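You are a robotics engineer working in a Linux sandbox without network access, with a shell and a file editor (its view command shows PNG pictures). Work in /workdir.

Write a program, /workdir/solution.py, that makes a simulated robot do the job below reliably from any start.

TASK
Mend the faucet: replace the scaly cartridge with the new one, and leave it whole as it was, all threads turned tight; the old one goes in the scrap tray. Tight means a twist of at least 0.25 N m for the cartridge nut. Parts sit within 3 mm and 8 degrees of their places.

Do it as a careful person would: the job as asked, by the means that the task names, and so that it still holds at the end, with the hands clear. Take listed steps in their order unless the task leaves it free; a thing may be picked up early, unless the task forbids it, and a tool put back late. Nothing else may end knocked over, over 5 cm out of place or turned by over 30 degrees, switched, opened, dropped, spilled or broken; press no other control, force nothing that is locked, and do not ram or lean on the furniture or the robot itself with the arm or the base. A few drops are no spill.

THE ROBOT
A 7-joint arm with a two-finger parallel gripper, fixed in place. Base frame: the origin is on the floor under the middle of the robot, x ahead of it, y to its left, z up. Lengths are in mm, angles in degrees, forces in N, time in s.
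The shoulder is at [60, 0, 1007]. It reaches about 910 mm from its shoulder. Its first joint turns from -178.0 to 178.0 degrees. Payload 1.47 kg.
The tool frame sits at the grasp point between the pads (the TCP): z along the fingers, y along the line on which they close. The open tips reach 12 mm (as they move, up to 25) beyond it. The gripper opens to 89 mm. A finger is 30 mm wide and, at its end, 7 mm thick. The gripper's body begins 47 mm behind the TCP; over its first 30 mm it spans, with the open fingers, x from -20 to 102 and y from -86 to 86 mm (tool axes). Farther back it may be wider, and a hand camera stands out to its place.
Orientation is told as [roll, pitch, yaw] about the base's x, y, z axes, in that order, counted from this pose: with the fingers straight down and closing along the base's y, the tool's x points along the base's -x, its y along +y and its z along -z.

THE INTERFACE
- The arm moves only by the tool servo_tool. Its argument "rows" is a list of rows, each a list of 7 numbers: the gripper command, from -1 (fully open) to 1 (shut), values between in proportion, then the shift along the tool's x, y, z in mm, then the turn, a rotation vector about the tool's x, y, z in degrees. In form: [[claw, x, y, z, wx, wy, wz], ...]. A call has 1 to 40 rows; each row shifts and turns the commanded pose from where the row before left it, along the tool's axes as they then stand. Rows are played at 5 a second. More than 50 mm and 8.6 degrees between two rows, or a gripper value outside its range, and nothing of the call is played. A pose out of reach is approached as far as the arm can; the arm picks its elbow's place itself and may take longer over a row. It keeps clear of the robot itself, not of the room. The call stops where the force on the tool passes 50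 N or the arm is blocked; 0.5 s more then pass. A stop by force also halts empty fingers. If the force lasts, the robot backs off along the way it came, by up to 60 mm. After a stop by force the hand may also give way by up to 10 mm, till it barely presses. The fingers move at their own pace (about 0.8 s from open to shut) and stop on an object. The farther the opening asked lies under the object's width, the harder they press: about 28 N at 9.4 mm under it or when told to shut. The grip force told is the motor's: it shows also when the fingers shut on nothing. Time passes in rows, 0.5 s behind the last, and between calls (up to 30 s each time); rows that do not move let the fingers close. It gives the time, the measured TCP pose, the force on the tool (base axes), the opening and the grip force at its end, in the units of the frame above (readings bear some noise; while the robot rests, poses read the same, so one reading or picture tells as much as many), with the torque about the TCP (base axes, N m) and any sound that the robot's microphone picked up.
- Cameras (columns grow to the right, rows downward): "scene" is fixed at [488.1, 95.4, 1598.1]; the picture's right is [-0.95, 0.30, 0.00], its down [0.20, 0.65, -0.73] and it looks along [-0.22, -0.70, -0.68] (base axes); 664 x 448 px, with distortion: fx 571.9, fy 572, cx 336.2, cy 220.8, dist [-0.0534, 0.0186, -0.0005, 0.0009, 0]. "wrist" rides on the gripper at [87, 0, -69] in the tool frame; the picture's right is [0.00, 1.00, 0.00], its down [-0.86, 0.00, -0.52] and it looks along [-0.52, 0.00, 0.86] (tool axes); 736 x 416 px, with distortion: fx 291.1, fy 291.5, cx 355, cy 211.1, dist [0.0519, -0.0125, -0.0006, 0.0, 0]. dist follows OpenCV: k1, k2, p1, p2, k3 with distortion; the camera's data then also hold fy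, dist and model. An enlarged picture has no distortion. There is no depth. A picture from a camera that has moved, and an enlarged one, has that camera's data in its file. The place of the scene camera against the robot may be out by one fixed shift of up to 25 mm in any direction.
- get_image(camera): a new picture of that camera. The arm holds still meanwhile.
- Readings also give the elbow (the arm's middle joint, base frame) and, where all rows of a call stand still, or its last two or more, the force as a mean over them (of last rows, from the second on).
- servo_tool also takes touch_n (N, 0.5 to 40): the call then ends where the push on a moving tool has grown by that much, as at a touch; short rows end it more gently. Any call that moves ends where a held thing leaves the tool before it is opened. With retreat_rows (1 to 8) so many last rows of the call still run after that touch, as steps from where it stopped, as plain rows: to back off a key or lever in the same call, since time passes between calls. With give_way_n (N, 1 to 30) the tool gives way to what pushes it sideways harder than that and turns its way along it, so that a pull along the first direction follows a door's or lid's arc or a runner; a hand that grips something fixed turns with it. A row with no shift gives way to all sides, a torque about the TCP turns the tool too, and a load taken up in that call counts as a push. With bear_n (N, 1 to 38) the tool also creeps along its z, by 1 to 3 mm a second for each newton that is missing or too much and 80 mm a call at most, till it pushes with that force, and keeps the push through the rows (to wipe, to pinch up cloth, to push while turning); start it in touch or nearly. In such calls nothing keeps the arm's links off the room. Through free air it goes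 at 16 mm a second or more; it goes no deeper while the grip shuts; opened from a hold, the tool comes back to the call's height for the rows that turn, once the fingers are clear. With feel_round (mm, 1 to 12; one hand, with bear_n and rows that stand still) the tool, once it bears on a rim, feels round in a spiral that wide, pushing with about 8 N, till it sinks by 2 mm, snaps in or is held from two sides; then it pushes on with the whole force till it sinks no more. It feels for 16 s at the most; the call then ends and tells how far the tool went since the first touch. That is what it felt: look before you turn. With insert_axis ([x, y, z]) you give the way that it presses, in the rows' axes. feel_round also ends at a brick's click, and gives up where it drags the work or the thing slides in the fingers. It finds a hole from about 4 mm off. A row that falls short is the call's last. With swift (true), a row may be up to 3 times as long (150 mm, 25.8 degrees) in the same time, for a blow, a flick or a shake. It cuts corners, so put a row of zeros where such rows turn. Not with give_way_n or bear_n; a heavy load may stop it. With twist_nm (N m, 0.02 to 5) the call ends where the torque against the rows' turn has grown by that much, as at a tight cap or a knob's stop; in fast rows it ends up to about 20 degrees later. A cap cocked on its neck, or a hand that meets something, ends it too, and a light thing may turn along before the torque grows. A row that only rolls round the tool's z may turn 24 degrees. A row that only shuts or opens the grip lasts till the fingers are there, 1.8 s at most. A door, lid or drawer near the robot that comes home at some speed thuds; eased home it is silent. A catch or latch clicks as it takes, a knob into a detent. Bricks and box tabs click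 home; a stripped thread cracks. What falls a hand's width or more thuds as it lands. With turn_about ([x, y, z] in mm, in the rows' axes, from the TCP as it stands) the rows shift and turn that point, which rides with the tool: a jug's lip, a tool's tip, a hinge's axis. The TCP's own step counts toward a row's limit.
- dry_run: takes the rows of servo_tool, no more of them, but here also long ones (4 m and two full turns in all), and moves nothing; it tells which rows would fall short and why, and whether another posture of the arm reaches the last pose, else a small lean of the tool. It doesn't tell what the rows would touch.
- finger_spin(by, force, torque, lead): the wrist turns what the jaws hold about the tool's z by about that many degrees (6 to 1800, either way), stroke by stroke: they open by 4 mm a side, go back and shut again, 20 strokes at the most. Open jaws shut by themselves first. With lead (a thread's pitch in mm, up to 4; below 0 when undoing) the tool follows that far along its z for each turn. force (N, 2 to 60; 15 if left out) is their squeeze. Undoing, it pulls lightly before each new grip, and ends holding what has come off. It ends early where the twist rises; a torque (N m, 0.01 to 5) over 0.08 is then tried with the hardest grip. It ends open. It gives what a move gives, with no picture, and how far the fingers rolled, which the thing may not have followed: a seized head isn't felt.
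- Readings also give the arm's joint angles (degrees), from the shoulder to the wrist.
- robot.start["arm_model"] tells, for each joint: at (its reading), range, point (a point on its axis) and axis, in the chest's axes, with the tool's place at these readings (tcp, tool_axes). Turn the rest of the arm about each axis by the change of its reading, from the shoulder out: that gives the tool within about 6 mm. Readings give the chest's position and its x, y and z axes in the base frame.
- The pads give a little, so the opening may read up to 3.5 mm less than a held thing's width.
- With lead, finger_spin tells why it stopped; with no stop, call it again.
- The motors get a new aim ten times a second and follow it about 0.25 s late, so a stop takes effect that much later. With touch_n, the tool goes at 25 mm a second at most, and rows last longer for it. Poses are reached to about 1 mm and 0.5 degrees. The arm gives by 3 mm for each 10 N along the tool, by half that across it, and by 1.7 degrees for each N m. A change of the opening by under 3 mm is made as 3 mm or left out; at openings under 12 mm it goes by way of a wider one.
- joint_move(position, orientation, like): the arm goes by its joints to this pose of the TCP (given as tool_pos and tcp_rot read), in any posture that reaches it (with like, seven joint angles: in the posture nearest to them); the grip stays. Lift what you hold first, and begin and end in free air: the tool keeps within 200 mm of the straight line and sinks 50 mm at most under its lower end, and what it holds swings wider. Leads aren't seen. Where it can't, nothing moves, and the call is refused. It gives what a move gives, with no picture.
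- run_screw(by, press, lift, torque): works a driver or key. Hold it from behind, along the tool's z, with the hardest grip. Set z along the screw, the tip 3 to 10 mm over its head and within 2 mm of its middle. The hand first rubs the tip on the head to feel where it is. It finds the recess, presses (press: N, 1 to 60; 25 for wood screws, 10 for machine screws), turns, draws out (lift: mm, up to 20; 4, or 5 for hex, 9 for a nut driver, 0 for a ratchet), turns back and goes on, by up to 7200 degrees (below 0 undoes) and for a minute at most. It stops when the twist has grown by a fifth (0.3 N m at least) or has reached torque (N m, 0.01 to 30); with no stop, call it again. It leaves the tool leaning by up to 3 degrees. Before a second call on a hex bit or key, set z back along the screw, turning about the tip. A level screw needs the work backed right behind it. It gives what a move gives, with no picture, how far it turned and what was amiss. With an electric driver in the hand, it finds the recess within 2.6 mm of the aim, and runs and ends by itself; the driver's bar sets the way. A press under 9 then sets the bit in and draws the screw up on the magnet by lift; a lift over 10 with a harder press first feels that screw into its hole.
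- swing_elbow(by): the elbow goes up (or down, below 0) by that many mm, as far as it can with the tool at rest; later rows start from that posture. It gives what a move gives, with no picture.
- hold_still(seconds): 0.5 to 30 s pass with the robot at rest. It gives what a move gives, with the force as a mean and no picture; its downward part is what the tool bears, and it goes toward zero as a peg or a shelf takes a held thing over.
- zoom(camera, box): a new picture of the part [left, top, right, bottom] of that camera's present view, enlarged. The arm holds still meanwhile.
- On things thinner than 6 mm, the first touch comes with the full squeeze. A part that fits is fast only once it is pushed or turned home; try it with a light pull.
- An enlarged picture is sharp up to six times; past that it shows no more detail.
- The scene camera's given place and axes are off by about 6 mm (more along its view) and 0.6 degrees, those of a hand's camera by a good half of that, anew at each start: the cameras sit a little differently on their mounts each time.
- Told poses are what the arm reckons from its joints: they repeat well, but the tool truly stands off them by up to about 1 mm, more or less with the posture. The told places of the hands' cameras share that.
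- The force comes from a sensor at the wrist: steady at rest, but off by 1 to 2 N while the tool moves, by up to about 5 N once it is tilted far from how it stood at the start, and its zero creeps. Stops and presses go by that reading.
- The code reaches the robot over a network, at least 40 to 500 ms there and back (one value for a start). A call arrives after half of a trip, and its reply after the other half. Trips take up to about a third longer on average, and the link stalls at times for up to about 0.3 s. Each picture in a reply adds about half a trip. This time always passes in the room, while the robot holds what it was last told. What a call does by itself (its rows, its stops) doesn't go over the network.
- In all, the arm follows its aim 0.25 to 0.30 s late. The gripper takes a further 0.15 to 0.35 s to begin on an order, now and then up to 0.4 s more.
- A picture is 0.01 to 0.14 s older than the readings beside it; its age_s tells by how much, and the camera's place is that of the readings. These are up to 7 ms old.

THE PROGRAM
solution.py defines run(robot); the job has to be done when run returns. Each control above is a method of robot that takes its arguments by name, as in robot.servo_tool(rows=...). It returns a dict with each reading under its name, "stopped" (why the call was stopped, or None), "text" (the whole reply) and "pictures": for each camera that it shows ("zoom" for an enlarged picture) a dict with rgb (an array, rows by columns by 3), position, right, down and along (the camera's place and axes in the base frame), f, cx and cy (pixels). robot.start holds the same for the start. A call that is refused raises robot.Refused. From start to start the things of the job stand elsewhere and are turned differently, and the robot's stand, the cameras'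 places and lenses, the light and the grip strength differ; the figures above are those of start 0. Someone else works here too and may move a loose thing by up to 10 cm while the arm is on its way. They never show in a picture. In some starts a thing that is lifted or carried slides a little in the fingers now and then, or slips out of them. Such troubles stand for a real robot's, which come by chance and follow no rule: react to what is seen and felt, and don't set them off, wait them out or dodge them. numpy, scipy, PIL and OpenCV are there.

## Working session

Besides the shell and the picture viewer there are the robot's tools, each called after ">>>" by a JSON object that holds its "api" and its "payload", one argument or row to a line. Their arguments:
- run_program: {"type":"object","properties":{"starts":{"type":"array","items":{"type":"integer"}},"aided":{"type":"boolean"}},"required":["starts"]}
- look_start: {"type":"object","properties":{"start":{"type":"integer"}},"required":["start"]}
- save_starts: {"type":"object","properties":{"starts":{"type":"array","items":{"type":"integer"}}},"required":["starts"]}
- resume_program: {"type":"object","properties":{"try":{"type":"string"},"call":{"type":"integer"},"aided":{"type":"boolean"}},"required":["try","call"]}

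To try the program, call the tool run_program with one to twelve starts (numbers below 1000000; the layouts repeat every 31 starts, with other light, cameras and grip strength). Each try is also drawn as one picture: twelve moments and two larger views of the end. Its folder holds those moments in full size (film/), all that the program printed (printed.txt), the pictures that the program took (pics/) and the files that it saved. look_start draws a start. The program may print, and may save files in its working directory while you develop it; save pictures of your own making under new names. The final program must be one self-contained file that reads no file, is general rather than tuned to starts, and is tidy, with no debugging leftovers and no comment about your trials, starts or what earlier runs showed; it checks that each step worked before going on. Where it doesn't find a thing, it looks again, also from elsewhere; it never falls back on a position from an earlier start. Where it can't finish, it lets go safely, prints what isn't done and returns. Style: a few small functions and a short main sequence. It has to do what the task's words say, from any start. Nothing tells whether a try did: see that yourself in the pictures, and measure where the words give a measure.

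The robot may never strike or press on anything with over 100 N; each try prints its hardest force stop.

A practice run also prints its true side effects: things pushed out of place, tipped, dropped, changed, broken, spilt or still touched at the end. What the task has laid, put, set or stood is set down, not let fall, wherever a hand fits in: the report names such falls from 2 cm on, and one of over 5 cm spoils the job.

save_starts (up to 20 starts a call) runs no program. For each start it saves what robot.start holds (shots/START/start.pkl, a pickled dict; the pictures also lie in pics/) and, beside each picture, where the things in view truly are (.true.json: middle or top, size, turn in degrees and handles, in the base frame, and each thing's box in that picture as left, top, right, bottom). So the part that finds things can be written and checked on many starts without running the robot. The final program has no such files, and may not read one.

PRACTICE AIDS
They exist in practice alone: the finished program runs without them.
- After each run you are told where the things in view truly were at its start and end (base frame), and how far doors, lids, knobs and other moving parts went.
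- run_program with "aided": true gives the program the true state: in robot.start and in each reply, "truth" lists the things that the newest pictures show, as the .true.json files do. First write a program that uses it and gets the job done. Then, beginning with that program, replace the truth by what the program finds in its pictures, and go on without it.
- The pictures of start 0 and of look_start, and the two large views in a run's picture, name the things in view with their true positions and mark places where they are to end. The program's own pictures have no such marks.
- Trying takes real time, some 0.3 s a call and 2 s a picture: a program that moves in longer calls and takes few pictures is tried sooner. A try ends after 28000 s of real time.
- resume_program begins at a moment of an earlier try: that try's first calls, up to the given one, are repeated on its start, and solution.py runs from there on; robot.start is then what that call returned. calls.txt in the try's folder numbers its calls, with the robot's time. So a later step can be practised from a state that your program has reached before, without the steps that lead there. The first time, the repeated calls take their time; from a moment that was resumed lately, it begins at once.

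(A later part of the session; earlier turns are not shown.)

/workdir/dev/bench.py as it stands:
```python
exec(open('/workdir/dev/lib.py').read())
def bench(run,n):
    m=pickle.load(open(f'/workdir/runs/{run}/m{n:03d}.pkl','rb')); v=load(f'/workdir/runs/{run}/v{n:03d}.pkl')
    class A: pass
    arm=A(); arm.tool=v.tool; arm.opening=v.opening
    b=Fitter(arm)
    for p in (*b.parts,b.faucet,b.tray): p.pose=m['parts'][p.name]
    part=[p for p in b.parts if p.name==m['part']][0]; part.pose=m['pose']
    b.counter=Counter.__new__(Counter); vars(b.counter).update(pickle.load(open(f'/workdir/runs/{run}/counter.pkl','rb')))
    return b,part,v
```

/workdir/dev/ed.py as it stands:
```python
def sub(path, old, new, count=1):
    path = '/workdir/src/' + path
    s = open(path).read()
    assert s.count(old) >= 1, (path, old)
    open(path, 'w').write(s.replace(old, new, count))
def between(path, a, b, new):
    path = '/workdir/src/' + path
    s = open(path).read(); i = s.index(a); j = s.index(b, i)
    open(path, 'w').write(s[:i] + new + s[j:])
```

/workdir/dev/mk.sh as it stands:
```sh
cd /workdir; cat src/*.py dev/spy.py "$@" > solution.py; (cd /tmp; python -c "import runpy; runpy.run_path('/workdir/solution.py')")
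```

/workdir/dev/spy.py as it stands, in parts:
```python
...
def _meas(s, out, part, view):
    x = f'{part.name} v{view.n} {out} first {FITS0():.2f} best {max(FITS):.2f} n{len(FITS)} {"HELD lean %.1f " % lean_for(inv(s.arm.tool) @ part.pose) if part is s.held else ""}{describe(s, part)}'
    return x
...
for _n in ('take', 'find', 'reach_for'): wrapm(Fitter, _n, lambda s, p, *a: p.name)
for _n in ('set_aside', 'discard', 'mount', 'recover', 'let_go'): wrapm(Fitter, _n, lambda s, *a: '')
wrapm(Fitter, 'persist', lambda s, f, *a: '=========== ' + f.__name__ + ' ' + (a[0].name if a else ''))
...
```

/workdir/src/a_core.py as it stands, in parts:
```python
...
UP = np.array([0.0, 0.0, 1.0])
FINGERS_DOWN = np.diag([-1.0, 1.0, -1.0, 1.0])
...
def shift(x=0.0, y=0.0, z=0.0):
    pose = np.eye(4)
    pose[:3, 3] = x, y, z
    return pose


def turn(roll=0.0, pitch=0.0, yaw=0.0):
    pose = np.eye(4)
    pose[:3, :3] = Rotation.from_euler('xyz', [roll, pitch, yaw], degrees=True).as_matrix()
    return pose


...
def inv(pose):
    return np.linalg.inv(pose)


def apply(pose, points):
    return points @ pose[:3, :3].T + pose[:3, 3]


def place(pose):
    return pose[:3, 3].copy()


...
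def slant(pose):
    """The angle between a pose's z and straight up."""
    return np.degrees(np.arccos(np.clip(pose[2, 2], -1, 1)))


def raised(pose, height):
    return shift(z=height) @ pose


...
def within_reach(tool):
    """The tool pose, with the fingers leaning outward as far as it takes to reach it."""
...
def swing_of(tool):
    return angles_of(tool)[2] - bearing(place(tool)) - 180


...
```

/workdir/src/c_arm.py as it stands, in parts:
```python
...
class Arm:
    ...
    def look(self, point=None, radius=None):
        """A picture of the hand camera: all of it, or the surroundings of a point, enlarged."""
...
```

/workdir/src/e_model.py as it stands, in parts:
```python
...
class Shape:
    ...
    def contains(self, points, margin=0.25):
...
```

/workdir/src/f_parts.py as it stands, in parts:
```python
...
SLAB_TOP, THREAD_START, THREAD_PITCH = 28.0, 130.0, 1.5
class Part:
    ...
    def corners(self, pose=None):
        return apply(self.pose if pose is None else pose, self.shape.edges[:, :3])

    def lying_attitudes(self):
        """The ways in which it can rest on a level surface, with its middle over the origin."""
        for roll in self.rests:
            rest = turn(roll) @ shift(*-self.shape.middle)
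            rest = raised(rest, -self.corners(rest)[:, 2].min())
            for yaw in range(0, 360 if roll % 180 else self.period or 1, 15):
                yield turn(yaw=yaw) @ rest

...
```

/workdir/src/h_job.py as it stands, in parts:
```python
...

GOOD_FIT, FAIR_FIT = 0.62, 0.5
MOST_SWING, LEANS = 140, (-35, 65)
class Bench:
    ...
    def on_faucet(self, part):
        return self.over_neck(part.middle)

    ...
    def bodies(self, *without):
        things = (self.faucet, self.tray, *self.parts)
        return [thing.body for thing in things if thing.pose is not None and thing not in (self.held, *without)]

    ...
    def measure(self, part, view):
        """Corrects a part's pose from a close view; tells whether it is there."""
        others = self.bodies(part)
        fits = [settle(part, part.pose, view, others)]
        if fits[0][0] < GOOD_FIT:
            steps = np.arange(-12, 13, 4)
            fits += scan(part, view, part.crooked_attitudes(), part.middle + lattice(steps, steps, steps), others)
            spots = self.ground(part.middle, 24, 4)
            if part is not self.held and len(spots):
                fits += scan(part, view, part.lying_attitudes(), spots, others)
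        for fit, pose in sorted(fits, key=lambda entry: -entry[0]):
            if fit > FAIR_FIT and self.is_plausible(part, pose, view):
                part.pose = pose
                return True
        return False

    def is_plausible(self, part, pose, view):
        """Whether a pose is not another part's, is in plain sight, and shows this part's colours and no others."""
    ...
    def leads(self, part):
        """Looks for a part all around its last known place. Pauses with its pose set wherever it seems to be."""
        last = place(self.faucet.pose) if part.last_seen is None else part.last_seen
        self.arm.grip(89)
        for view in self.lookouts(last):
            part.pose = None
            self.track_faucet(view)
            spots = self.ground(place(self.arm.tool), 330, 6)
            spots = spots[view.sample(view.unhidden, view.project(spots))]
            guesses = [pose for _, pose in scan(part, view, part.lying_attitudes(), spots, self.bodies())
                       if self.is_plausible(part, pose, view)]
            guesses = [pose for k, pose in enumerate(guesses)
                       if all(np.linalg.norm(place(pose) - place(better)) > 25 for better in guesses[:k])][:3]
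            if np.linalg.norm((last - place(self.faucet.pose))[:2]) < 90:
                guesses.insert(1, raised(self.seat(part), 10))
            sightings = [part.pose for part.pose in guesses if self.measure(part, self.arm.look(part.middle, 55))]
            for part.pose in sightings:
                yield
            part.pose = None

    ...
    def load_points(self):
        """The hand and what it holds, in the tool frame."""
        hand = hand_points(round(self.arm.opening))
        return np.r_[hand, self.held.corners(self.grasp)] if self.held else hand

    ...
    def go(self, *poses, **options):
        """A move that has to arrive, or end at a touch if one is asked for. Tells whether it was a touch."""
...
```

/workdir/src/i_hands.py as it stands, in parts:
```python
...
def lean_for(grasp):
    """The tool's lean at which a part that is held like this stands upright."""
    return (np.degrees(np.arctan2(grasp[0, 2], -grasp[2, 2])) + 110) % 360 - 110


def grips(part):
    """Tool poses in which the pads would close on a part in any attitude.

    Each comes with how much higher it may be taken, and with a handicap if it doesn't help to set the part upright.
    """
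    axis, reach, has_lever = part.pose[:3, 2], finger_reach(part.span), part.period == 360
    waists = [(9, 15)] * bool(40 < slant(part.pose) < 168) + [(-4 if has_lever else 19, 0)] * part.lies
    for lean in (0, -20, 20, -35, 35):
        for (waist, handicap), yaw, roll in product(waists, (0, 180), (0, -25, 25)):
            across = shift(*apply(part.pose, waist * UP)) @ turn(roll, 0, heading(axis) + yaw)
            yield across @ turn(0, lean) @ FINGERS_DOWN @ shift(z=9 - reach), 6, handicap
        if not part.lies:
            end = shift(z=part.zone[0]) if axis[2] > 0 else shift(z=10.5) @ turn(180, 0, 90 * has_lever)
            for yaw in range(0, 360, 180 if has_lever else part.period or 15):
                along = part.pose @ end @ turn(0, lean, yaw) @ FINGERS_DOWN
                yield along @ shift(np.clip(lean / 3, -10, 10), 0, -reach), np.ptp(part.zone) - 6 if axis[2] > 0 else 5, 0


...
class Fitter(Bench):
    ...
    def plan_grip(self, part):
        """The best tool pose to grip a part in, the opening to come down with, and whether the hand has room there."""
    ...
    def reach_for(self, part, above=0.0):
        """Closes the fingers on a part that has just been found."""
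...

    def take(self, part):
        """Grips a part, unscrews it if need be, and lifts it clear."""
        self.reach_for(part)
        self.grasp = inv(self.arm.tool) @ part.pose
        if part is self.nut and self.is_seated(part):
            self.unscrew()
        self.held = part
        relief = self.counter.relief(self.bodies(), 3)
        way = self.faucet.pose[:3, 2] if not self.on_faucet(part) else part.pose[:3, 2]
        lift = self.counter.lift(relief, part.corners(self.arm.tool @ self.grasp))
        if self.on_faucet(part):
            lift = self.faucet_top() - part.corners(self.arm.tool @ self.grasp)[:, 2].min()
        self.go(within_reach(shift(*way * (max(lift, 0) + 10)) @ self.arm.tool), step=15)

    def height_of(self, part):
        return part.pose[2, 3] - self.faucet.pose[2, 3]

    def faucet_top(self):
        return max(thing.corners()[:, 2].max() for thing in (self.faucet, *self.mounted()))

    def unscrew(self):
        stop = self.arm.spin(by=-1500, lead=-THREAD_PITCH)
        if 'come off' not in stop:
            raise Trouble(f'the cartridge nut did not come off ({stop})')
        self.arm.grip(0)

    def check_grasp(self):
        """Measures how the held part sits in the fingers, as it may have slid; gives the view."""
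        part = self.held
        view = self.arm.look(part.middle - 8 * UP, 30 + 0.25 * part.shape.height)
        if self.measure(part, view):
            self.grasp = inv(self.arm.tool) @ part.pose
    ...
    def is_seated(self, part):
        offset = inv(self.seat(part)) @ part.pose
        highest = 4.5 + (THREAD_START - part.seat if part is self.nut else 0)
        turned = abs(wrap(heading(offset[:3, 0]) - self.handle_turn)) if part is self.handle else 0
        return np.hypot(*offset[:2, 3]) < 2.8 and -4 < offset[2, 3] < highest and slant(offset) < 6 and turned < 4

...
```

View /tmp/m1.png

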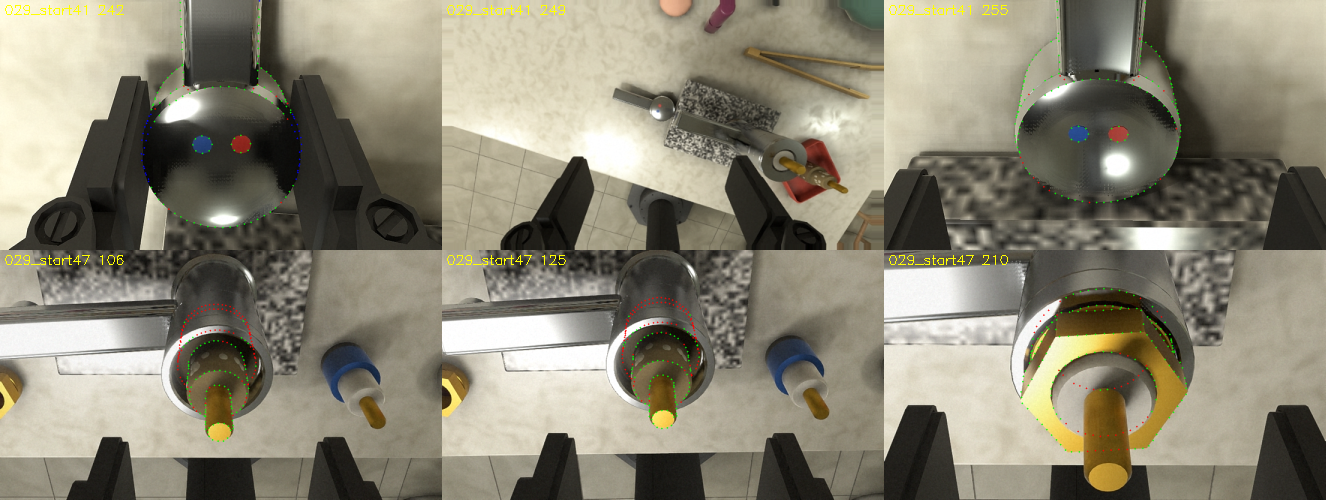

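```bash
cd /workdir && python - <<'EOF'
exec(open('/workdir/dev/ed.py').read())
sub('i_hands.py','for lean in (0, -20, 20, -35, 35):','for lean in (0, -10, 10, -22, 22, -35, 35):')
sub('i_hands.py','''            for yaw in range(0, 360, 180 if has_lever else part.period or 15):
                along = part.pose @ end @ turn(0, lean, yaw) @ FINGERS_DOWN
                yield along @ shift(np.clip(lean / 3, -10, 10), 0, -reach), np.ptp(part.zone) - 6 if axis[2] > 0 else 5, 0
''','''            for yaw in (0, 25, 155, 180, 205, 335) if has_lever else range(0, 360, part.period or 15):
                along = part.pose @ end @ turn(0, lean, yaw) @ FINGERS_DOWN @ shift(np.clip(lean / 3, -10, 10), 0, -reach)
                yield along, np.ptp(part.zone) - 6 if axis[2] > 0 else 5, 10 * (has_lever and yaw % 180 > 0)
''')
sub('i_hands.py',"and with a handicap if it doesn't help to set the part upright.","and with a handicap if it is only a second choice.")
between('i_hands.py','    def take(self','    def height_of','''    def take(self, part):
        """Grips a part, unscrews it if need be, and lifts it clear."""
        self.reach_for(part)
        self.grasp = inv(self.arm.tool) @ part.pose
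        if part is self.nut and self.is_seated(part):
            self.unscrew()
        self.held, part.pose = part, self.arm.tool @ self.grasp
        if self.on_faucet(part):
            way, lift = part.pose[:3, 2], self.faucet_top() - part.corners()[:, 2].min()
        else:
            self.slide_clear()
            way, lift = UP, self.counter.lift(self.counter.relief(self.bodies(), 3, clutter=False), part.corners())
        self.go(within_reach(shift(*way * (max(lift, 0) + 10)) @ self.arm.tool), step=15)

    def slide_clear(self):
        """Moves the held part sideways, if it is so near the faucet that it cannot be lifted straight up."""
        start = raised(self.arm.tool, 3)
        points, shape = apply(start, self.load_points()), self.faucet.shape
        relief = self.counter.relief([self.faucet.body], 8, clutter=False)
        ways = [turn(yaw=yaw)[:3, 0] for yaw in range(0, 360, 15)]
        for distance in range(0, 140, 7):
            hits = [sum(other.contains(apply(inv(pose), points + distance * way), 1).sum() for other, pose in self.bodies())
                    for way in ways]
            ways = [way for way, count in zip(ways, hits) if count <= min(hits)]
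            way = min(ways, key=lambda way: self.counter.lift(relief, points + distance * way))
            if self.counter.lift(relief, points + distance * way) < SLAB_TOP + 5:
                if distance:
                    self.go(start, within_reach(shift(*distance * way) @ start), step=8, touch_n=10)
                return

''')
sub('i_hands.py','points, shape = apply(start, self.load_points()), self.faucet.shape','points = apply(start, self.load_points())')
sub('h_job.py','''        """Corrects a part's pose from a close view; tells whether it is there."""''','''        """Corrects a part's pose from a close view. Gives how well it fits there, or 0 if it is not there."""''')
sub('h_job.py','''            if fit > FAIR_FIT and self.is_plausible(part, pose, view):
                part.pose = pose
                return True
        return False
''','''            if fit > (POOR_FIT if part.colours else FAIR_FIT) and self.is_plausible(part, pose, view):
                part.pose = pose
                return fit
        return 0
''')
sub('h_job.py','GOOD_FIT, FAIR_FIT = 0.62, 0.5','GOOD_FIT, FAIR_FIT, POOR_FIT = 0.62, 0.52, 0.46')
sub('h_job.py','''            sightings = [part.pose for part.pose in guesses if self.measure(part, self.arm.look(part.middle, 55))]
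            for part.pose in sightings:
                yield
''','''            sightings = [(self.measure(part, self.arm.look(part.middle, 55)), part.pose) for part.pose in guesses]
            for fit, part.pose in sorted(sightings, key=lambda entry: -entry[0]):
                if fit:
                    yield
''')
s=open('dev/spy.py').read()
s=s.replace("v{view.n} {out} first","v{view.n} {bool(out)} first").replace("for _n in ('set_aside',","for _n in ('slide_clear', 'set_aside',")
open('dev/spy.py','w').write(s)
EOF
cat > /tmp/a.py <<'EOF'
exec(open('/workdir/dev/bench.py').read())
import time
def test(b,part,tag):
    t=time.time(); tool,opening,ok=b.plan_grip(part)
    b.arm.tool=tool; b.arm.opening=part.span; b.held=part; b.grasp=inv(tool)@part.pose; moves=[]
    b.go=lambda *p,**k: moves.append(apply(inv(b.faucet.pose),place(p[-1]))-apply(inv(b.faucet.pose),place(tool)))
    b.slide_clear(); b.held=None
    print(tag,part.name,ok,opening,'lean %.0f'%lean_for(inv(tool)@part.pose),'tilt %.0f'%(180-slant(tool)),'sw %.0f'%swing_of(tool),'slide',moves,'%.2f s'%(time.time()-t))
for run,n in [('029_start41',255),('029_start41',218),('026_start22',159),('026_start8',87),('026_start26',130),('026_start21',225)]:
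    b,part,v=bench(run,n); test(b,part,run)
b,part,v=bench('029_start41',218)
for p in b.parts[:3]+(b.new,):
  keep=p.pose
  for u,w,z in [(50,0,28),(85,0,28),(60,25,28),(0,50,28),(0,85,0),(135,0,0)]:
    p.pose=b.faucet.pose@shift(u,w,z)@turn(yaw=30)
    if p is b.new: p.pose=b.faucet.pose@shift(u,w,z)@list(p.lying_attitudes())[7]
    test(b,p,(u,w))
  p.pose=keep
EOF
python /tmp/a.py
```

```text
029_start41 the handle True 60 lean -10 tilt 11 sw 72 slide [array([ 9.81, -9.98,  3.  ])] 0.40 s
029_start41 the handle True 60 lean 0 tilt 1 sw 59 slide [] 0.18 s
026_start22 the new cartridge True 43 lean -83 tilt 25 sw 5 slide [] 0.23 s
026_start8 the handle True 60 lean -55 tilt 35 sw 16 slide [] 0.26 s
026_start26 the old cartridge True 43 lean 75 tilt 27 sw -92 slide [] 0.22 s
026_start21 the cover ring True 65 lean 0 tilt 0 sw 82 slide [] 0.35 s
(50, 0) the handle True 60 lean -10 tilt 10 sw 84 slide [array([97.99, -1.26,  3.  ])] 0.39 s
(85, 0) the handle True 60 lean -10 tilt 10 sw 81 slide [array([ 60.64, -17.09,   3.  ])] 0.46 s
(60, 25) the handle False 52 lean 10 tilt 10 sw 82 slide [array([ 0.27, 21.  ,  3.  ])] 0.40 s
(0, 50) the handle False 60 lean 0 tilt 0 sw 137 slide [array([1.9 , 6.74, 3.  ])] 0.25 s
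(0, 85) the handle False 52 lean -35 tilt 35 sw 137 slide [] 0.18 s
(135, 0) the handle True 60 lean -10 tilt 10 sw 77 slide [array([  9.77, -10.03,   3.  ])] 0.30 s
(50, 0) the cover ring True 65 lean -10 tilt 10 sw 79 slide [array([97.99, -1.26,  3.  ])] 0.60 s
(85, 0) the cover ring True 65 lean 0 tilt 0 sw 76 slide [array([62.99, -0.81,  3.  ])] 0.64 s
(60, 25) the cover ring False 65 lean 10 tilt 10 sw 62 slide [array([ 0.27, 21.  ,  3.  ])] 0.57 s
(0, 50) the cover ring True 65 lean 35 tilt 35 sw -8 slide [array([ 0.18, 14.  ,  3.  ])] 0.47 s
(0, 85) the cover ring True 65 lean 35 tilt 35 sw -8 slide [] 0.33 s
(135, 0) the cover ring True 65 lean -10 tilt 10 sw 72 slide [array([12.03, -7.16,  3.  ])] 0.46 s
(50, 0) the cartridge nut False 52 lean 0 tilt 0 sw 49 slide [array([97.99, -1.26,  3.  ])] 0.29 s
(85, 0) the cartridge nut True 52 lean 0 tilt 0 sw -74 slide [array([62.99, -0.81,  3.  ])] 0.28 s
(60, 25) the cartridge nut False 44 lean 35 tilt 35 sw -13 slide [array([10.73, 18.05,  3.  ])] 0.37 s
(0, 50) the cartridge nut True 52 lean 35 tilt 35 sw -8 slide [array([1.9 , 6.74, 3.  ])] 0.25 s
(0, 85) the cartridge nut True 52 lean 35 tilt 35 sw -8 slide [] 0.18 s
(135, 0) the cartridge nut False 52 lean 35 tilt 35 sw -79 slide [array([20.21, -5.7 ,  3.  ])] 0.37 s
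(50, 0) the new cartridge True 51 lean 68 tilt 22 sw 80 slide [array([111.99,  -1.44,   3.  ])] 0.35 s
(85, 0) the new cartridge True 51 lean 80 tilt 10 sw 77 slide [array([76.99, -0.99,  3.  ])] 0.46 s
(60, 25) the new cartridge False 51 lean 55 tilt 42 sw 62 slide [array([15.04, 14.66,  3.  ])] 0.39 s
(0, 50) the new cartridge True 43 lean 112 tilt 33 sw 96 slide [array([1.9 , 6.74, 3.  ])] 0.30 s
(0, 85) the new cartridge False 51 lean 90 tilt 25 sw 84 slide [] 0.21 s
(135, 0) the new cartridge False 43 lean 80 tilt 10 sw 73 slide [array([26.95, -7.59,  3.  ])] 0.33 s
```

```bash
cd /workdir && wc -l src/*.py && cat src/a_core.py src/b_view.py src/c_arm.py
```

```text
  151 src/a_core.py
   96 src/b_view.py
   94 src/c_arm.py
   84 src/d_survey.py
  150 src/e_model.py
   87 src/f_parts.py
   91 src/g_counter.py
  226 src/h_job.py
  382 src/i_hands.py
 1361 total
from contextlib import suppress
from functools import cached_property, lru_cache
from itertools import chain, product

import cv2
import numpy as np
from scipy.ndimage import map_coordinates, maximum_filter1d
from scipy.optimize import least_squares
from scipy.spatial import ConvexHull
from scipy.spatial.transform import Rotation

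# Lengths are in mm, angles in degrees. A pose is a 4 x 4 matrix in the base frame.
UP = np.array([0.0, 0.0, 1.0])
FINGERS_DOWN = np.diag([-1.0, 1.0, -1.0, 1.0])
SHOULDER = np.array([60.0, 0.0, 1007.0])
DIRECTIONS = 12


class Trouble(Exception):
    """A step did not work out and may be tried again."""


class Missing(Exception):
    """A thing is nowhere to be seen."""


# ---------------------------------------------------------------- geometry

def shift(x=0.0, y=0.0, z=0.0):
    pose = np.eye(4)
    pose[:3, 3] = x, y, z
    return pose


def turn(roll=0.0, pitch=0.0, yaw=0.0):
    pose = np.eye(4)
    pose[:3, :3] = Rotation.from_euler('xyz', [roll, pitch, yaw], degrees=True).as_matrix()
    return pose


def twist(vector):
    """The pose given by a shift and a rotation vector."""
    pose = shift(*vector[:3])
    pose[:3, :3] = Rotation.from_rotvec(vector[3:], degrees=True).as_matrix()
    return pose


def inv(pose):
    return np.linalg.inv(pose)


def apply(pose, points):
    return points @ pose[:3, :3].T + pose[:3, 3]


def place(pose):
    return pose[:3, 3].copy()


def unit(vectors):
    return vectors / (np.linalg.norm(vectors, axis=-1, keepdims=True) + 1e-9)


def heading(vector):
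    return np.degrees(np.arctan2(vector[1], vector[0]))


def wrap(angle, period=360.0):
    return (angle + period / 2) % period - period / 2


def slant(pose):
    """The angle between a pose's z and straight up."""
    return np.degrees(np.arccos(np.clip(pose[2, 2], -1, 1)))


def raised(pose, height):
    return shift(z=height) @ pose


def lattice(*ranges):
    return np.array(list(product(*ranges)), float)


def bearing(point):
    return heading(point - SHOULDER)


def tool_at(point, swing=0.0, lean=0.0):
    """A tool pose. At swing 0 the camera is on the side away from the base; lean raises that side."""
    return shift(*point) @ turn(0, lean, bearing(point) + 180 + swing) @ FINGERS_DOWN


def stretch(tool):
    """By how much a tool pose lies beyond the arm's comfortable reach."""
    wrist = place(tool) - 247 * tool[:3, 2] - SHOULDER
    along = wrist @ tool[:3, 2]
    return np.hypot(along, np.sqrt(max(wrist @ wrist - along ** 2, 0)) - 76) - 636


def within_reach(tool):
    """The tool pose, with the fingers leaning outward as far as it takes to reach it."""
    point, side = place(tool), turn(yaw=bearing(place(tool)))[:3, 1]
    for angle in range(0, 60, 2):
        leaning = shift(*point) @ twist([0, 0, 0, *(-angle * side)]) @ shift(*-point) @ tool
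        if stretch(leaning) <= 0:
            return leaning
    raise Trouble('a place is out of reach')


def angles_of(tool, swing=0.0):
    """Roll, pitch and yaw, with the yaw unwrapped to lie nearest to the given swing of the wrist."""
    angles = Rotation.from_matrix((tool @ FINGERS_DOWN)[:3, :3]).as_euler('xyz', degrees=True)
    middle = bearing(place(tool)) + 180 + swing
    angles[2] = middle + wrap(angles[2] - middle)
    return angles


def swing_of(tool):
    return angles_of(tool)[2] - bearing(place(tool)) - 180


def tool_from(state):
    return shift(*state[:3]) @ turn(*state[3:]) @ FINGERS_DOWN


def finger_reach(opening):
    return np.interp(opening, [24, 35, 44, 50, 58, 70, 89], [24.7, 24.2, 23.2, 22.6, 21, 18, 12])


def finger_boxes(opening):
    """The fingers and their links as boxes (x, y and z ranges) in the tool frame."""
    tip, half = finger_reach(opening), opening / 2
    boxes = [((-15.5, 15.5), (half, half + 7.5), (tip - 42, tip)),
             ((-10, 10), (half, half + 14), (tip - 42, tip - 9)),
             ((-16, 16), (half, half + 18), (tip - 56, tip - 40)),
             ((-14, 14), (half, half + 34), (-90, tip - 56)),
             ((-7, 7), (half, half + 51), (-90, tip - 68))]
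    return [(x, (side * y[0], side * y[1]), z) for x, y, z in boxes for side in (-1, 1)]


@lru_cache(maxsize=None)
def hand_points(opening):
    """Points all over the fingers, the palm, the camera and the wrist, in the tool frame."""
    boxes = finger_boxes(opening) + [
        ((-26, 26), (-52, 52), (-85, -47)), ((-38, 38), (-52, 52), (-225, -85)), ((-58, -30), (-28, 28), (-122, -84)),
        ((76, 104), (-14, 14), (-100, -66)), ((38, 110), (-14, 14), (-130, -88)), ((-85, 85), (-85, 85), (-300, -225))]
    return np.concatenate([lattice(*(np.linspace(*span, int(np.clip(np.ptp(span) / 6 + 2, 2, 8))) for span in box))
                           for box in boxes])


# ---------------------------------------------------------------- pictures

def camera_pose(picture):
    pose = shift(*picture['position'])
    pose[:3, :3] = np.c_[picture['right'], picture['down'], picture['along']]
    return pose


class View:
    """An undistorted picture with its camera; mount corrects the hand camera's seat on the tool."""

    def __init__(self, picture, tool=np.eye(4), opening=None, mount=np.eye(4), tint=1.0):
        self.focal = np.array([picture['f'], picture.get('fy') or picture['f']])
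        self.middle = np.array([picture['cx'], picture['cy']])
        self.rgb = np.ascontiguousarray(picture['rgb'])
        if picture.get('dist') is not None:
            lens = np.r_[np.c_[np.diag(self.focal), self.middle], [[0, 0, 1]]]
            maps = cv2.initUndistortRectifyMap(lens, np.array(picture['dist'], float), None, lens,
                                               self.rgb.shape[1::-1], cv2.CV_32FC1)
            self.rgb = cv2.remap(self.rgb, *maps, cv2.INTER_LINEAR, borderMode=cv2.BORDER_REPLICATE)
        self.tool, self.opening, self.tint, self.told = tool, opening, tint, inv(tool) @ camera_pose(picture)
        self.remount(mount)

    def remount(self, mount):
        self.pose = self.tool @ mount @ self.told
        self.eye, self.inverse = place(self.pose), inv(self.pose)

    def project(self, points):
        local = apply(self.inverse, points)
        return self.focal * local[..., :2] / np.maximum(local[..., 2:], 1.0) + self.middle

    def rays(self, pixels):
        flat = (pixels - self.middle) / self.focal
        return unit(np.concatenate([flat, np.ones_like(flat[..., :1])], -1) @ self.pose[:3, :3].T)

    def on_level(self, pixels, z):
        rays = self.rays(pixels)
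        return self.eye + rays * (z - self.eye[2]) / np.minimum(rays[..., 2:], -1e-3)

    def scale(self, point):
        """Pixels per mm at a point."""
        return self.focal[0] / max(apply(self.inverse, point)[2], 1.0)

    def pixels(self):
        return np.dstack(np.meshgrid(*map(np.arange, self.rgb.shape[1::-1])))

    @cached_property
    def colours(self):
        """Which pixels have which colour, once the camera's cast is taken out."""
        red, green, blue = (cv2.GaussianBlur(self.rgb, (0, 0), 0.8) / self.tint + 10).transpose(2, 0, 1)
        return {'red': (red > 1.35 * green) & (red > 1.3 * blue) & (green < 1.2 * blue) & (blue < 1.3 * green),
                'blue': (blue > 1.45 * red) & (blue > 1.15 * green),
                'brass': (green > 1.5 * blue) & (red > 0.9 * green) & (red < 1.7 * green)}

    def blobs(self, colour):
        """The middles and areas of the patches of a colour."""
        _, _, stats, middles = cv2.connectedComponentsWithStats(self.colours[colour].astype(np.uint8))
        return list(zip(middles[1:], stats[1:, cv2.CC_STAT_AREA]))

    @cached_property
    def gaps(self):
        """For each of the edge directions, every pixel's squared distance to the nearest such edge."""
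        smooth = cv2.GaussianBlur(self.rgb.astype(np.float32), (0, 0), 0.9)
        slopes = np.stack([cv2.Sobel(smooth, -1, 1, 0), cv2.Sobel(smooth, -1, 0, 1)])
        strength = np.hypot(*slopes)
        across, down = np.take_along_axis(slopes, strength.argmax(axis=2)[None, ..., None], 3)[..., 0]
        noise = np.clip(np.percentile(strength.max(axis=2), 25), 3, 9)
        edges = cv2.Canny((4 * across).astype(np.int16), (4 * down).astype(np.int16),
                          4 * 2.2 * noise, 4 * 4 * noise, L2gradient=True) > 0
        angles, maps = np.degrees(np.arctan2(across, -down)), []
        for direction in np.arange(DIRECTIONS) * 180 / DIRECTIONS:
            along = edges & (np.abs(wrap(angles - direction, 180)) < 17)
            _, labels, stats, _ = cv2.connectedComponentsWithStats(along.astype(np.uint8))
            along &= stats[labels, cv2.CC_STAT_AREA] >= 4
            maps.append(np.minimum(cv2.distanceTransform((~along).astype(np.uint8), cv2.DIST_L2, 0), 200) ** 2)
        return np.array(maps)

    @cached_property
    def unhidden(self):
        """Which pixels the fingers leave free."""
        free = np.ones(self.rgb.shape[:2], np.uint8)
        for box in finger_boxes(self.opening) if self.opening is not None else ():
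            corners = self.project(apply(self.tool, lattice(*box)))
            cv2.fillConvexPoly(free, cv2.convexHull(corners.astype(np.int32)), 0)
        return cv2.erode(free, np.ones((5, 5), np.uint8), borderValue=0) > 0

    def sample(self, image, pixels, *layer):
        """The image at the nearest pixels."""
        column, row = np.moveaxis(np.clip(pixels + 0.5, 0, np.array(image.shape[:-3:-1]) - 1).astype(int), -1, 0)
        return image[(*layer, row, column)]

    def directions(self, points, tangents):
        step = self.project(points + tangents) - self.project(points)
        return np.round(np.arctan2(step[..., 1], step[..., 0]) / np.pi * DIRECTIONS).astype(int) % DIRECTIONS


# ---------------------------------------------------------------- arm

class Arm:
    """Moves the tool along poses and keeps the newest readings."""

    def __init__(self, robot):
        self.robot, self.claw, self.mount = robot, -1.0, np.eye(4)
        self.note(robot.start)
        self.wide = robot.start['pictures']['wrist']
        self.camera = inv(self.tool) @ camera_pose(self.wide)
        colours = self.wide['rgb'].reshape(-1, 3) + 1.0
        self.tint = np.median(colours / colours[:, 1:2], axis=0)

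    def note(self, reply):
        self.reply, self.opening = reply, reply['gripper_width']
        self.tool = tool_from([*reply['tool_pos'], *reply['tcp_rot']])
        return reply

    def is_wound_up(self):
        """Whether the wrist has flipped over, or the arm has twisted so far that it cannot go on freely."""
        joints = self.reply['joint angles']
        return joints[5] < 15 or max(abs(joints[2]), abs(joints[4])) > 100

    def state(self):
        swing = 0 if self.is_wound_up() else -self.reply['joint angles'][6]
        return np.r_[place(self.tool), angles_of(self.tool, swing)]

    def rows(self, poses, step):
        rows, start, last = [], self.state(), self.tool
        for pose in poses:
            goal = np.r_[place(pose), angles_of(pose)]
            change = goal - start
            count = int(max(np.linalg.norm(change[:3]) / step, np.linalg.norm(change[3:]) / 8)) + 1
            for k in range(1, count + 1):
                now = tool_from(start + change * k / count)
                row = inv(last) @ now
                spin = Rotation.from_matrix(row[:3, :3]).as_rotvec(degrees=True)
                rows.append([self.claw, *place(row).tolist(), *spin.tolist()])
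                last = now
            start = goal
        return rows

    def move(self, *poses, step=30.0, **options):
        """Goes through the poses; tells why it stopped early, if it did."""
        rows = self.rows(poses, step) + [[self.claw] + [0.0] * 6]
        for k in range(0, len(rows), 40):
            reply = self.note(self.robot.servo_tool(rows=rows[k:k + 40], **options))
            if reply['stopped'] or 'out of reach' in reply['text']:
                return reply['stopped'] or 'out of reach'
        return None

    def unwind(self, toward):
        """Brings the arm into a plain posture, high up and facing a point."""
        side = bearing(toward)
        high = tool_at(SHOULDER + turn(yaw=side)[:3, 0] * 450 + 170 * UP, 0, 10)
        try:
            self.note(self.robot.joint_move(position=place(high).tolist(), orientation=wrap(angles_of(high)).tolist(),
                                            like=[side, 0, 0, 100, 0, 90, 0]))
        except self.robot.Refused:
            self.move(high)

    def grip(self, opening):
        self.claw = float(np.clip(1 - 2 * opening / 89, -1, 1))
        self.note(self.robot.servo_tool(rows=[[self.claw] + [0.0] * 6]))

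    def wait(self, seconds):
        self.note(self.robot.hold_still(seconds=seconds))

    def feel_round(self):
        """Feels for the hole with a load that has come to rest on a rim."""
        self.note(self.robot.servo_tool(rows=[[self.claw] + [0.0] * 6] * 2, bear_n=6, feel_round=3))

    def spin(self, **options):
        """Turns what is between the fingers stroke by stroke, till that ends by itself; tells why it did."""
        for _ in range(4):
            if self.note(self.robot.finger_spin(force=30, **options))['stopped']:
                return self.reply['stopped']
        return 'it turns without end'

    def look(self, point=None, radius=None):
        """A picture of the hand camera: all of it, or the surroundings of a point, enlarged."""
        if point is None:
            picture = self.robot.get_image(camera='wrist')['pictures']['wrist']
        else:
            size = np.array(self.wide['rgb'].shape[1::-1], float)
            local = apply(inv(self.tool @ self.mount @ self.camera), point)
            middle = self.wide['f'] * local[:2] / local[2] + (self.wide['cx'], self.wide['cy'])
            half = size / 2 * np.clip(self.wide['f'] * radius / abs(local[2]) / (size[1] / 2), 1 / 6, 0.9)
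            middle = np.clip(middle, half, size - half)
            box = np.r_[middle - half, middle + half].round().astype(int).tolist()
            picture = self.robot.zoom(camera='wrist', box=box)['pictures']['zoom']
        return View(picture, self.tool, self.opening, self.mount, self.tint)
```

```bash
cd /workdir && cat src/h_job.py && cat dev/drop.py && cat dev/mk.sh
```

```text
# ---------------------------------------------------------------- knowing where things are

GOOD_FIT, FAIR_FIT, POOR_FIT = 0.62, 0.52, 0.46
MOST_SWING, LEANS = 140, (-35, 65)


class Bench:
    """What is known of the faucet, its parts and the tray, and the looking that keeps it up to date."""

    def __init__(self, arm):
        self.arm, self.held, self.grasp, self.failed_grips = arm, None, None, []
        self.parts = self.handle, self.ring, self.nut, self.old, self.new = make_parts()
        self.faucet, self.tray = Part('the faucet', BODY_SHAPE, period=360), Part('the scrap tray', TRAY_SHAPE)

    def set_up(self):
        dots, views = survey(self.arm)
        facing = turn(yaw=heading(dots[1] - dots[0]) - 90)
        self.faucet.pose = shift(*dots.mean(axis=0)) @ facing @ shift(*-DOTS) @ shift(z=-self.handle.seat)
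        for part in (self.handle, self.ring, self.nut, self.old):
            part.pose = self.seat(part)
        motion, _ = refine([self.faucet.body, self.ring.body], views, (1, 1, 0.001, 0.001, 0.001, 5), 4, [self.handle.body])
        self.move_faucet(motion)
        self.handle_turn = heading((inv(self.faucet.pose) @ facing)[:3, 0])
        self.nut.pose = self.nut.pose @ turn(yaw=30)
        self.pattern = np.mean([speckles(view, self.faucet.pose) for view in views], axis=0)
        self.counter = Counter(views, self.faucet.pose)
        self.counter.forget(self.faucet.body, 30)
        self.find_tray(views)
        self.counter.forget(self.tray.body, 45)

    def seat(self, part):
        return self.faucet.pose @ shift(z=part.seat)

    def over_neck(self, point):
        x, y, z = apply(inv(self.faucet.pose), point)
        return np.hypot(x, y) < 35 and z > 100

    def on_faucet(self, part):
        return self.over_neck(part.middle)

    def mounted(self):
        return [part for part in self.parts if part.pose is not None and part is not self.held and self.on_faucet(part)]

    def bodies(self, *without):
        things = (self.faucet, self.tray, *self.parts)
        return [thing.body for thing in things if thing.pose is not None and thing not in (self.held, *without)]

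    def move_faucet(self, motion):
        for thing in (*self.mounted(), self.faucet):
            thing.pose = motion @ thing.pose

    def track_faucet(self, view):
        """Finds the faucet again in a wide view, as it stands free and may be moved; tells whether it was seen."""
        score, pose = match_slab(view, raised(self.faucet.pose, self.counter.level - self.faucet.pose[2, 3]), self.pattern)
        if score > 0.3:
            self.move_faucet(pose @ inv(self.faucet.pose))
        return score > 0.3

    def measure_faucet(self, view, loose):
        """Corrects the faucet's place from a close view of its neck and of the parts on it, but for a loose one."""
        bodies = [(NECK_SHAPE, self.faucet.pose)] + [part.body for part in self.mounted() if part is not loose]
        motion, fit = refine(bodies, [view], (1.5, 1.5, 0.3, 0.001, 0.001, 0.001), 1.5, [loose.body])
        if fit > 0.4:
            self.move_faucet(motion)

    def ground(self, around, radius, gap):
        """Points around a place on which a thing can rest: on the counter, the slab, the spout or in the tray."""
        steps = np.arange(-radius, radius + 1, gap)
        points = around + lattice(steps, steps, [0])
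        cells = self.counter.cells(points)
        points[:, 2] = self.counter.relief([self.faucet.body, self.tray.body], clutter=False)[cells]
        return points[self.counter.area[cells] & (np.linalg.norm((points - place(self.faucet.pose))[:, :2], axis=1) > 30)]

    def measure(self, part, view):
        """Corrects a part's pose from a close view. Gives how well it fits there, or 0 if it is not there."""
        others = self.bodies(part)
        fits = [settle(part, part.pose, view, others)]
        if fits[0][0] < GOOD_FIT:
            steps = np.arange(-12, 13, 4)
            fits += scan(part, view, part.crooked_attitudes(), part.middle + lattice(steps, steps, steps), others)
            spots = self.ground(part.middle, 24, 4)
            if part is not self.held and len(spots):
                fits += scan(part, view, part.lying_attitudes(), spots, others)
        for fit, pose in sorted(fits, key=lambda entry: -entry[0]):
            if fit > (POOR_FIT if part.colours else FAIR_FIT) and self.is_plausible(part, pose, view):
                part.pose = pose
                return fit
        return 0

    def is_plausible(self, part, pose, view):
        """Whether a pose is not another part's, is in plain sight, and shows this part's colours and no others."""
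        def shown(points):
            points = apply(pose, points)
            pixels = view.project(points)
            return pixels[in_sight(points, view, self.bodies(part)) & view.sample(view.unhidden, pixels)]

        middle, body = apply(pose, part.shape.middle), part.shape.filling[::19]
        loose = not self.over_neck(middle) and part is not self.held
        if loose and (len(shown(body)) < 0.4 * len(body) or any(
                np.linalg.norm(other.middle - middle) < 15 for other in self.parts if other is not part and other.pose is not None)):
            return False
        for colour in ('brass', 'blue') if loose else ('brass',):
            pixels = shown(part.colours.get(colour, body))
            if len(pixels) > 2 and (view.sample(view.colours[colour], pixels).mean() > 0.15) != (colour in part.colours):
                return False
        return True

    def lookouts(self, around):
        """Takes the hand to places from which the counter around a point is seen, and gives a view from each."""
        toward = turn(yaw=bearing(around))[:3, :3]
        for ahead, aside, swing in ((-30, 0, 0), (0, 0, 100), (0, 0, -100), (-30, 220, 0), (-30, -220, 0),
                                    (130, 0, 0), (100, 200, 30), (100, -200, -30), (-60, 420, 0), (-60, -420, 0)):
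            point = (around + toward @ (ahead, aside, 0)) * (1, 1, 0) + (self.counter.level + 230) * UP
            try:
                self.travel(within_reach(tool_at(point, swing, 20)))
            except Trouble:
                continue
            yield self.arm.look()

    def leads(self, part):
        """Looks for a part all around its last known place. Pauses with its pose set wherever it seems to be."""
        last = place(self.faucet.pose) if part.last_seen is None else part.last_seen
        self.arm.grip(89)
        for view in self.lookouts(last):
            part.pose = None
            self.track_faucet(view)
            spots = self.ground(place(self.arm.tool), 330, 6)
            spots = spots[view.sample(view.unhidden, view.project(spots))]
            guesses = [pose for _, pose in scan(part, view, part.lying_attitudes(), spots, self.bodies())
                       if self.is_plausible(part, pose, view)]
            guesses = [pose for k, pose in enumerate(guesses)
                       if all(np.linalg.norm(place(pose) - place(better)) > 25 for better in guesses[:k])][:3]
            if np.linalg.norm((last - place(self.faucet.pose))[:2]) < 90:
                guesses.insert(1, raised(self.seat(part), 10))
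            sightings = [(self.measure(part, self.arm.look(part.middle, 55)), part.pose) for part.pose in guesses]
            for fit, part.pose in sorted(sightings, key=lambda entry: -entry[0]):
                if fit:
                    yield
            part.pose = None

    def see_tray(self, view):
        """Finds the tray in a view as a red patch of its size on the counter."""
        _, labels, stats, _ = cv2.connectedComponentsWithStats(view.colours['red'].astype(np.uint8))
        for label in np.flatnonzero(stats[1:, cv2.CC_STAT_AREA] > 600) + 1:
            points = view.on_level(view.pixels()[labels == label], self.counter.level + 15)
            middle, sides, angle = cv2.minAreaRect(points[:, :2].astype(np.float32))
            if 80 < min(sides) and max(sides) < 122 and self.counter.edge[self.counter.cells(np.array(middle))] > 15:
                self.tray.pose = shift(*middle, self.counter.level) @ turn(yaw=angle + 90 * (sides[1] > sides[0]))
                return True
        return False

    def find_tray(self, views=()):
        last = place(self.faucet.pose if self.tray.pose is None else self.tray.pose)
        if not any(map(self.see_tray, views)) and not any(map(self.see_tray, self.lookouts(last))):
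            raise Missing('the scrap tray was not found')

    # ------------------------------------------------------------ getting about

    def load_points(self):
        """The hand and what it holds, in the tool frame."""
        hand = hand_points(round(self.arm.opening))
        return np.r_[hand, self.held.corners(self.grasp)] if self.held else hand

    def route(self, corners, relief):
        """Poses from corner to corner that pass over everything. With a load they keep as low as that allows."""
        states = [self.arm.state()] + [np.r_[place(pose), angles_of(pose)] for pose in corners]
        states = np.concatenate([np.linspace(a, b, int(max(np.linalg.norm(b[:2] - a[:2]) / 20, abs(b - a)[3:].max() / 8)) + 2)
                                 [k > 0:] for k, (a, b) in enumerate(zip(states, states[1:]))])
        poses, points = np.array([tool_from(state) for state in states]), self.load_points()
        clear = states[:, 2] + 14 + self.counter.lift(relief, points @ poses[:, :3, :3].transpose(0, 2, 1) + states[:, None, :3])
        if self.held:
            poses[:, 2, 3] = maximum_filter1d(clear, 3)
        else:
            poses[:, 2, 3] = np.maximum(states[:, 2], max(clear.max(), min(states[[0, -1], 2].max(), self.counter.level + 130)))
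        return poses

    def danger(self, poses, room):
        """How much harm it would do along a route if the load fell: more when high up, near the edge or near clutter."""
        points = poses[:, :3, 3]
        rows = np.maximum(np.linalg.norm(np.diff(points, axis=0), axis=1) / 30, 0.7)
        cells = self.counter.cells(points[1:])
        fall = points[1:, 2] - self.counter.level - 20
        harm = np.exp(-self.counter.edge[cells] / 60) + 0.3 * np.exp(-room[cells] / 40) + 0.02
        return (rows * fall * harm).sum()

    def travel(self, goal):
        """Goes to a pose over all that is in the way, and comes down on it from above."""
        if self.arm.is_wound_up() and not self.held:
            self.arm.move(raised(self.arm.tool, self.counter.level + 330 - self.arm.tool[2, 3]))
            self.arm.unwind(place(goal))
        relief, start = self.counter.relief(self.bodies(), 20), self.arm.tool
        routes = [self.route([goal], relief)]
        if self.held and np.linalg.norm(place(goal) - place(start)) > 90:
            for way, radius, attitude in product(range(0, 360, 30), (115, 175), (start, goal)):
                point = apply(self.faucet.pose @ turn(yaw=way), np.array([radius, 0, 0]))
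                corner = shift(*point - place(attitude)) @ attitude
                if abs(swing_of(corner)) < MOST_SWING + 15:
                    routes.append(self.route([corner, goal], relief))
            room = self.counter.room(self.counter.clutter)
            routes = [min(routes, key=lambda poses: self.danger(poses, room) + 50 * max(0, *map(stretch, poses)))]
        poses = routes[0]
        poses[0, 2, 3], poses[-1, 2, 3] = max(poses[0, 2, 3], start[2, 3]), max(poses[-1, 2, 3], goal[2, 3])
        steps = [poses[0]]
        for before, pose in zip(poses, poses[1:]):
            rise = pose[2, 3] - before[2, 3]
            steps += [raised(before, rise), pose] if rise > 20 else [raised(pose, -rise), pose] if rise < -20 else [pose]
        self.go(*map(within_reach, steps), goal)

    def go(self, *poses, **options):
        """A move that has to arrive, or end at a touch if one is asked for. Tells whether it was a touch."""
        stopped = self.arm.move(*poses, **options)
        if self.held:
            self.held.pose = self.arm.tool @ self.grasp
            if stopped and 'left the tool' in stopped:
                self.arm.wait(1.5)
            if self.arm.opening < 0.6 * self.held.width:
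                lost, self.held = self.held, None
                lost.lose()
                raise Trouble(f'{lost.name} slipped out of the fingers')
        if stopped and 'left the tool' in stopped and not self.held:
            return self.go(poses[-1], **options)
        if stopped and ('touch_n' not in options or 'left the tool' in stopped or 'reach' in stopped):
            raise Trouble(f'a move was stopped: {stopped}')
        return bool(stopped)




# ======================= development only: lets loads fall, to practise recovery =======================
DROP = dict(chance=0.3, left=3, rng=None, armed=None)
_take = Fitter.take
def _take2(s, part):
    if DROP['rng'] is None: DROP['rng'] = np.random.default_rng(int(s.arm.robot.start['pictures']['scene']['rgb'].sum()) + SEED)
    _take(s, part)
    DROP['armed'] = DROP['left'] > 0 and DROP['rng'].random() < DROP['chance']
Fitter.take = _take2
_go1 = Bench.go
def _go2(s, *poses, **k):
    if DROP['armed'] and s.held and len(poses) > 4:
        DROP['armed'] = False; DROP['left'] -= 1
        n = int(DROP['rng'].integers(1, len(poses) + 1))
        s.arm.move(*poses[:n]); s.held.pose = s.arm.tool @ s.grasp
        log(f'[{s.arm.robot.n} t{s.arm.robot.clock:.0f}] DROP {s.held.name} at {uvz(s, s.held.middle)}')
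        s.arm.grip(s.arm.opening + 12); s.arm.wait(0.5); s.arm.grip(0)
        return _go1(s, s.arm.tool)
    return _go1(s, *poses, **k)
Bench.go = _go2
SEED = 1
cd /workdir; cat src/*.py dev/spy.py "$@" > solution.py; (cd /tmp; python -c "import runpy; runpy.run_path('/workdir/solution.py')")
```

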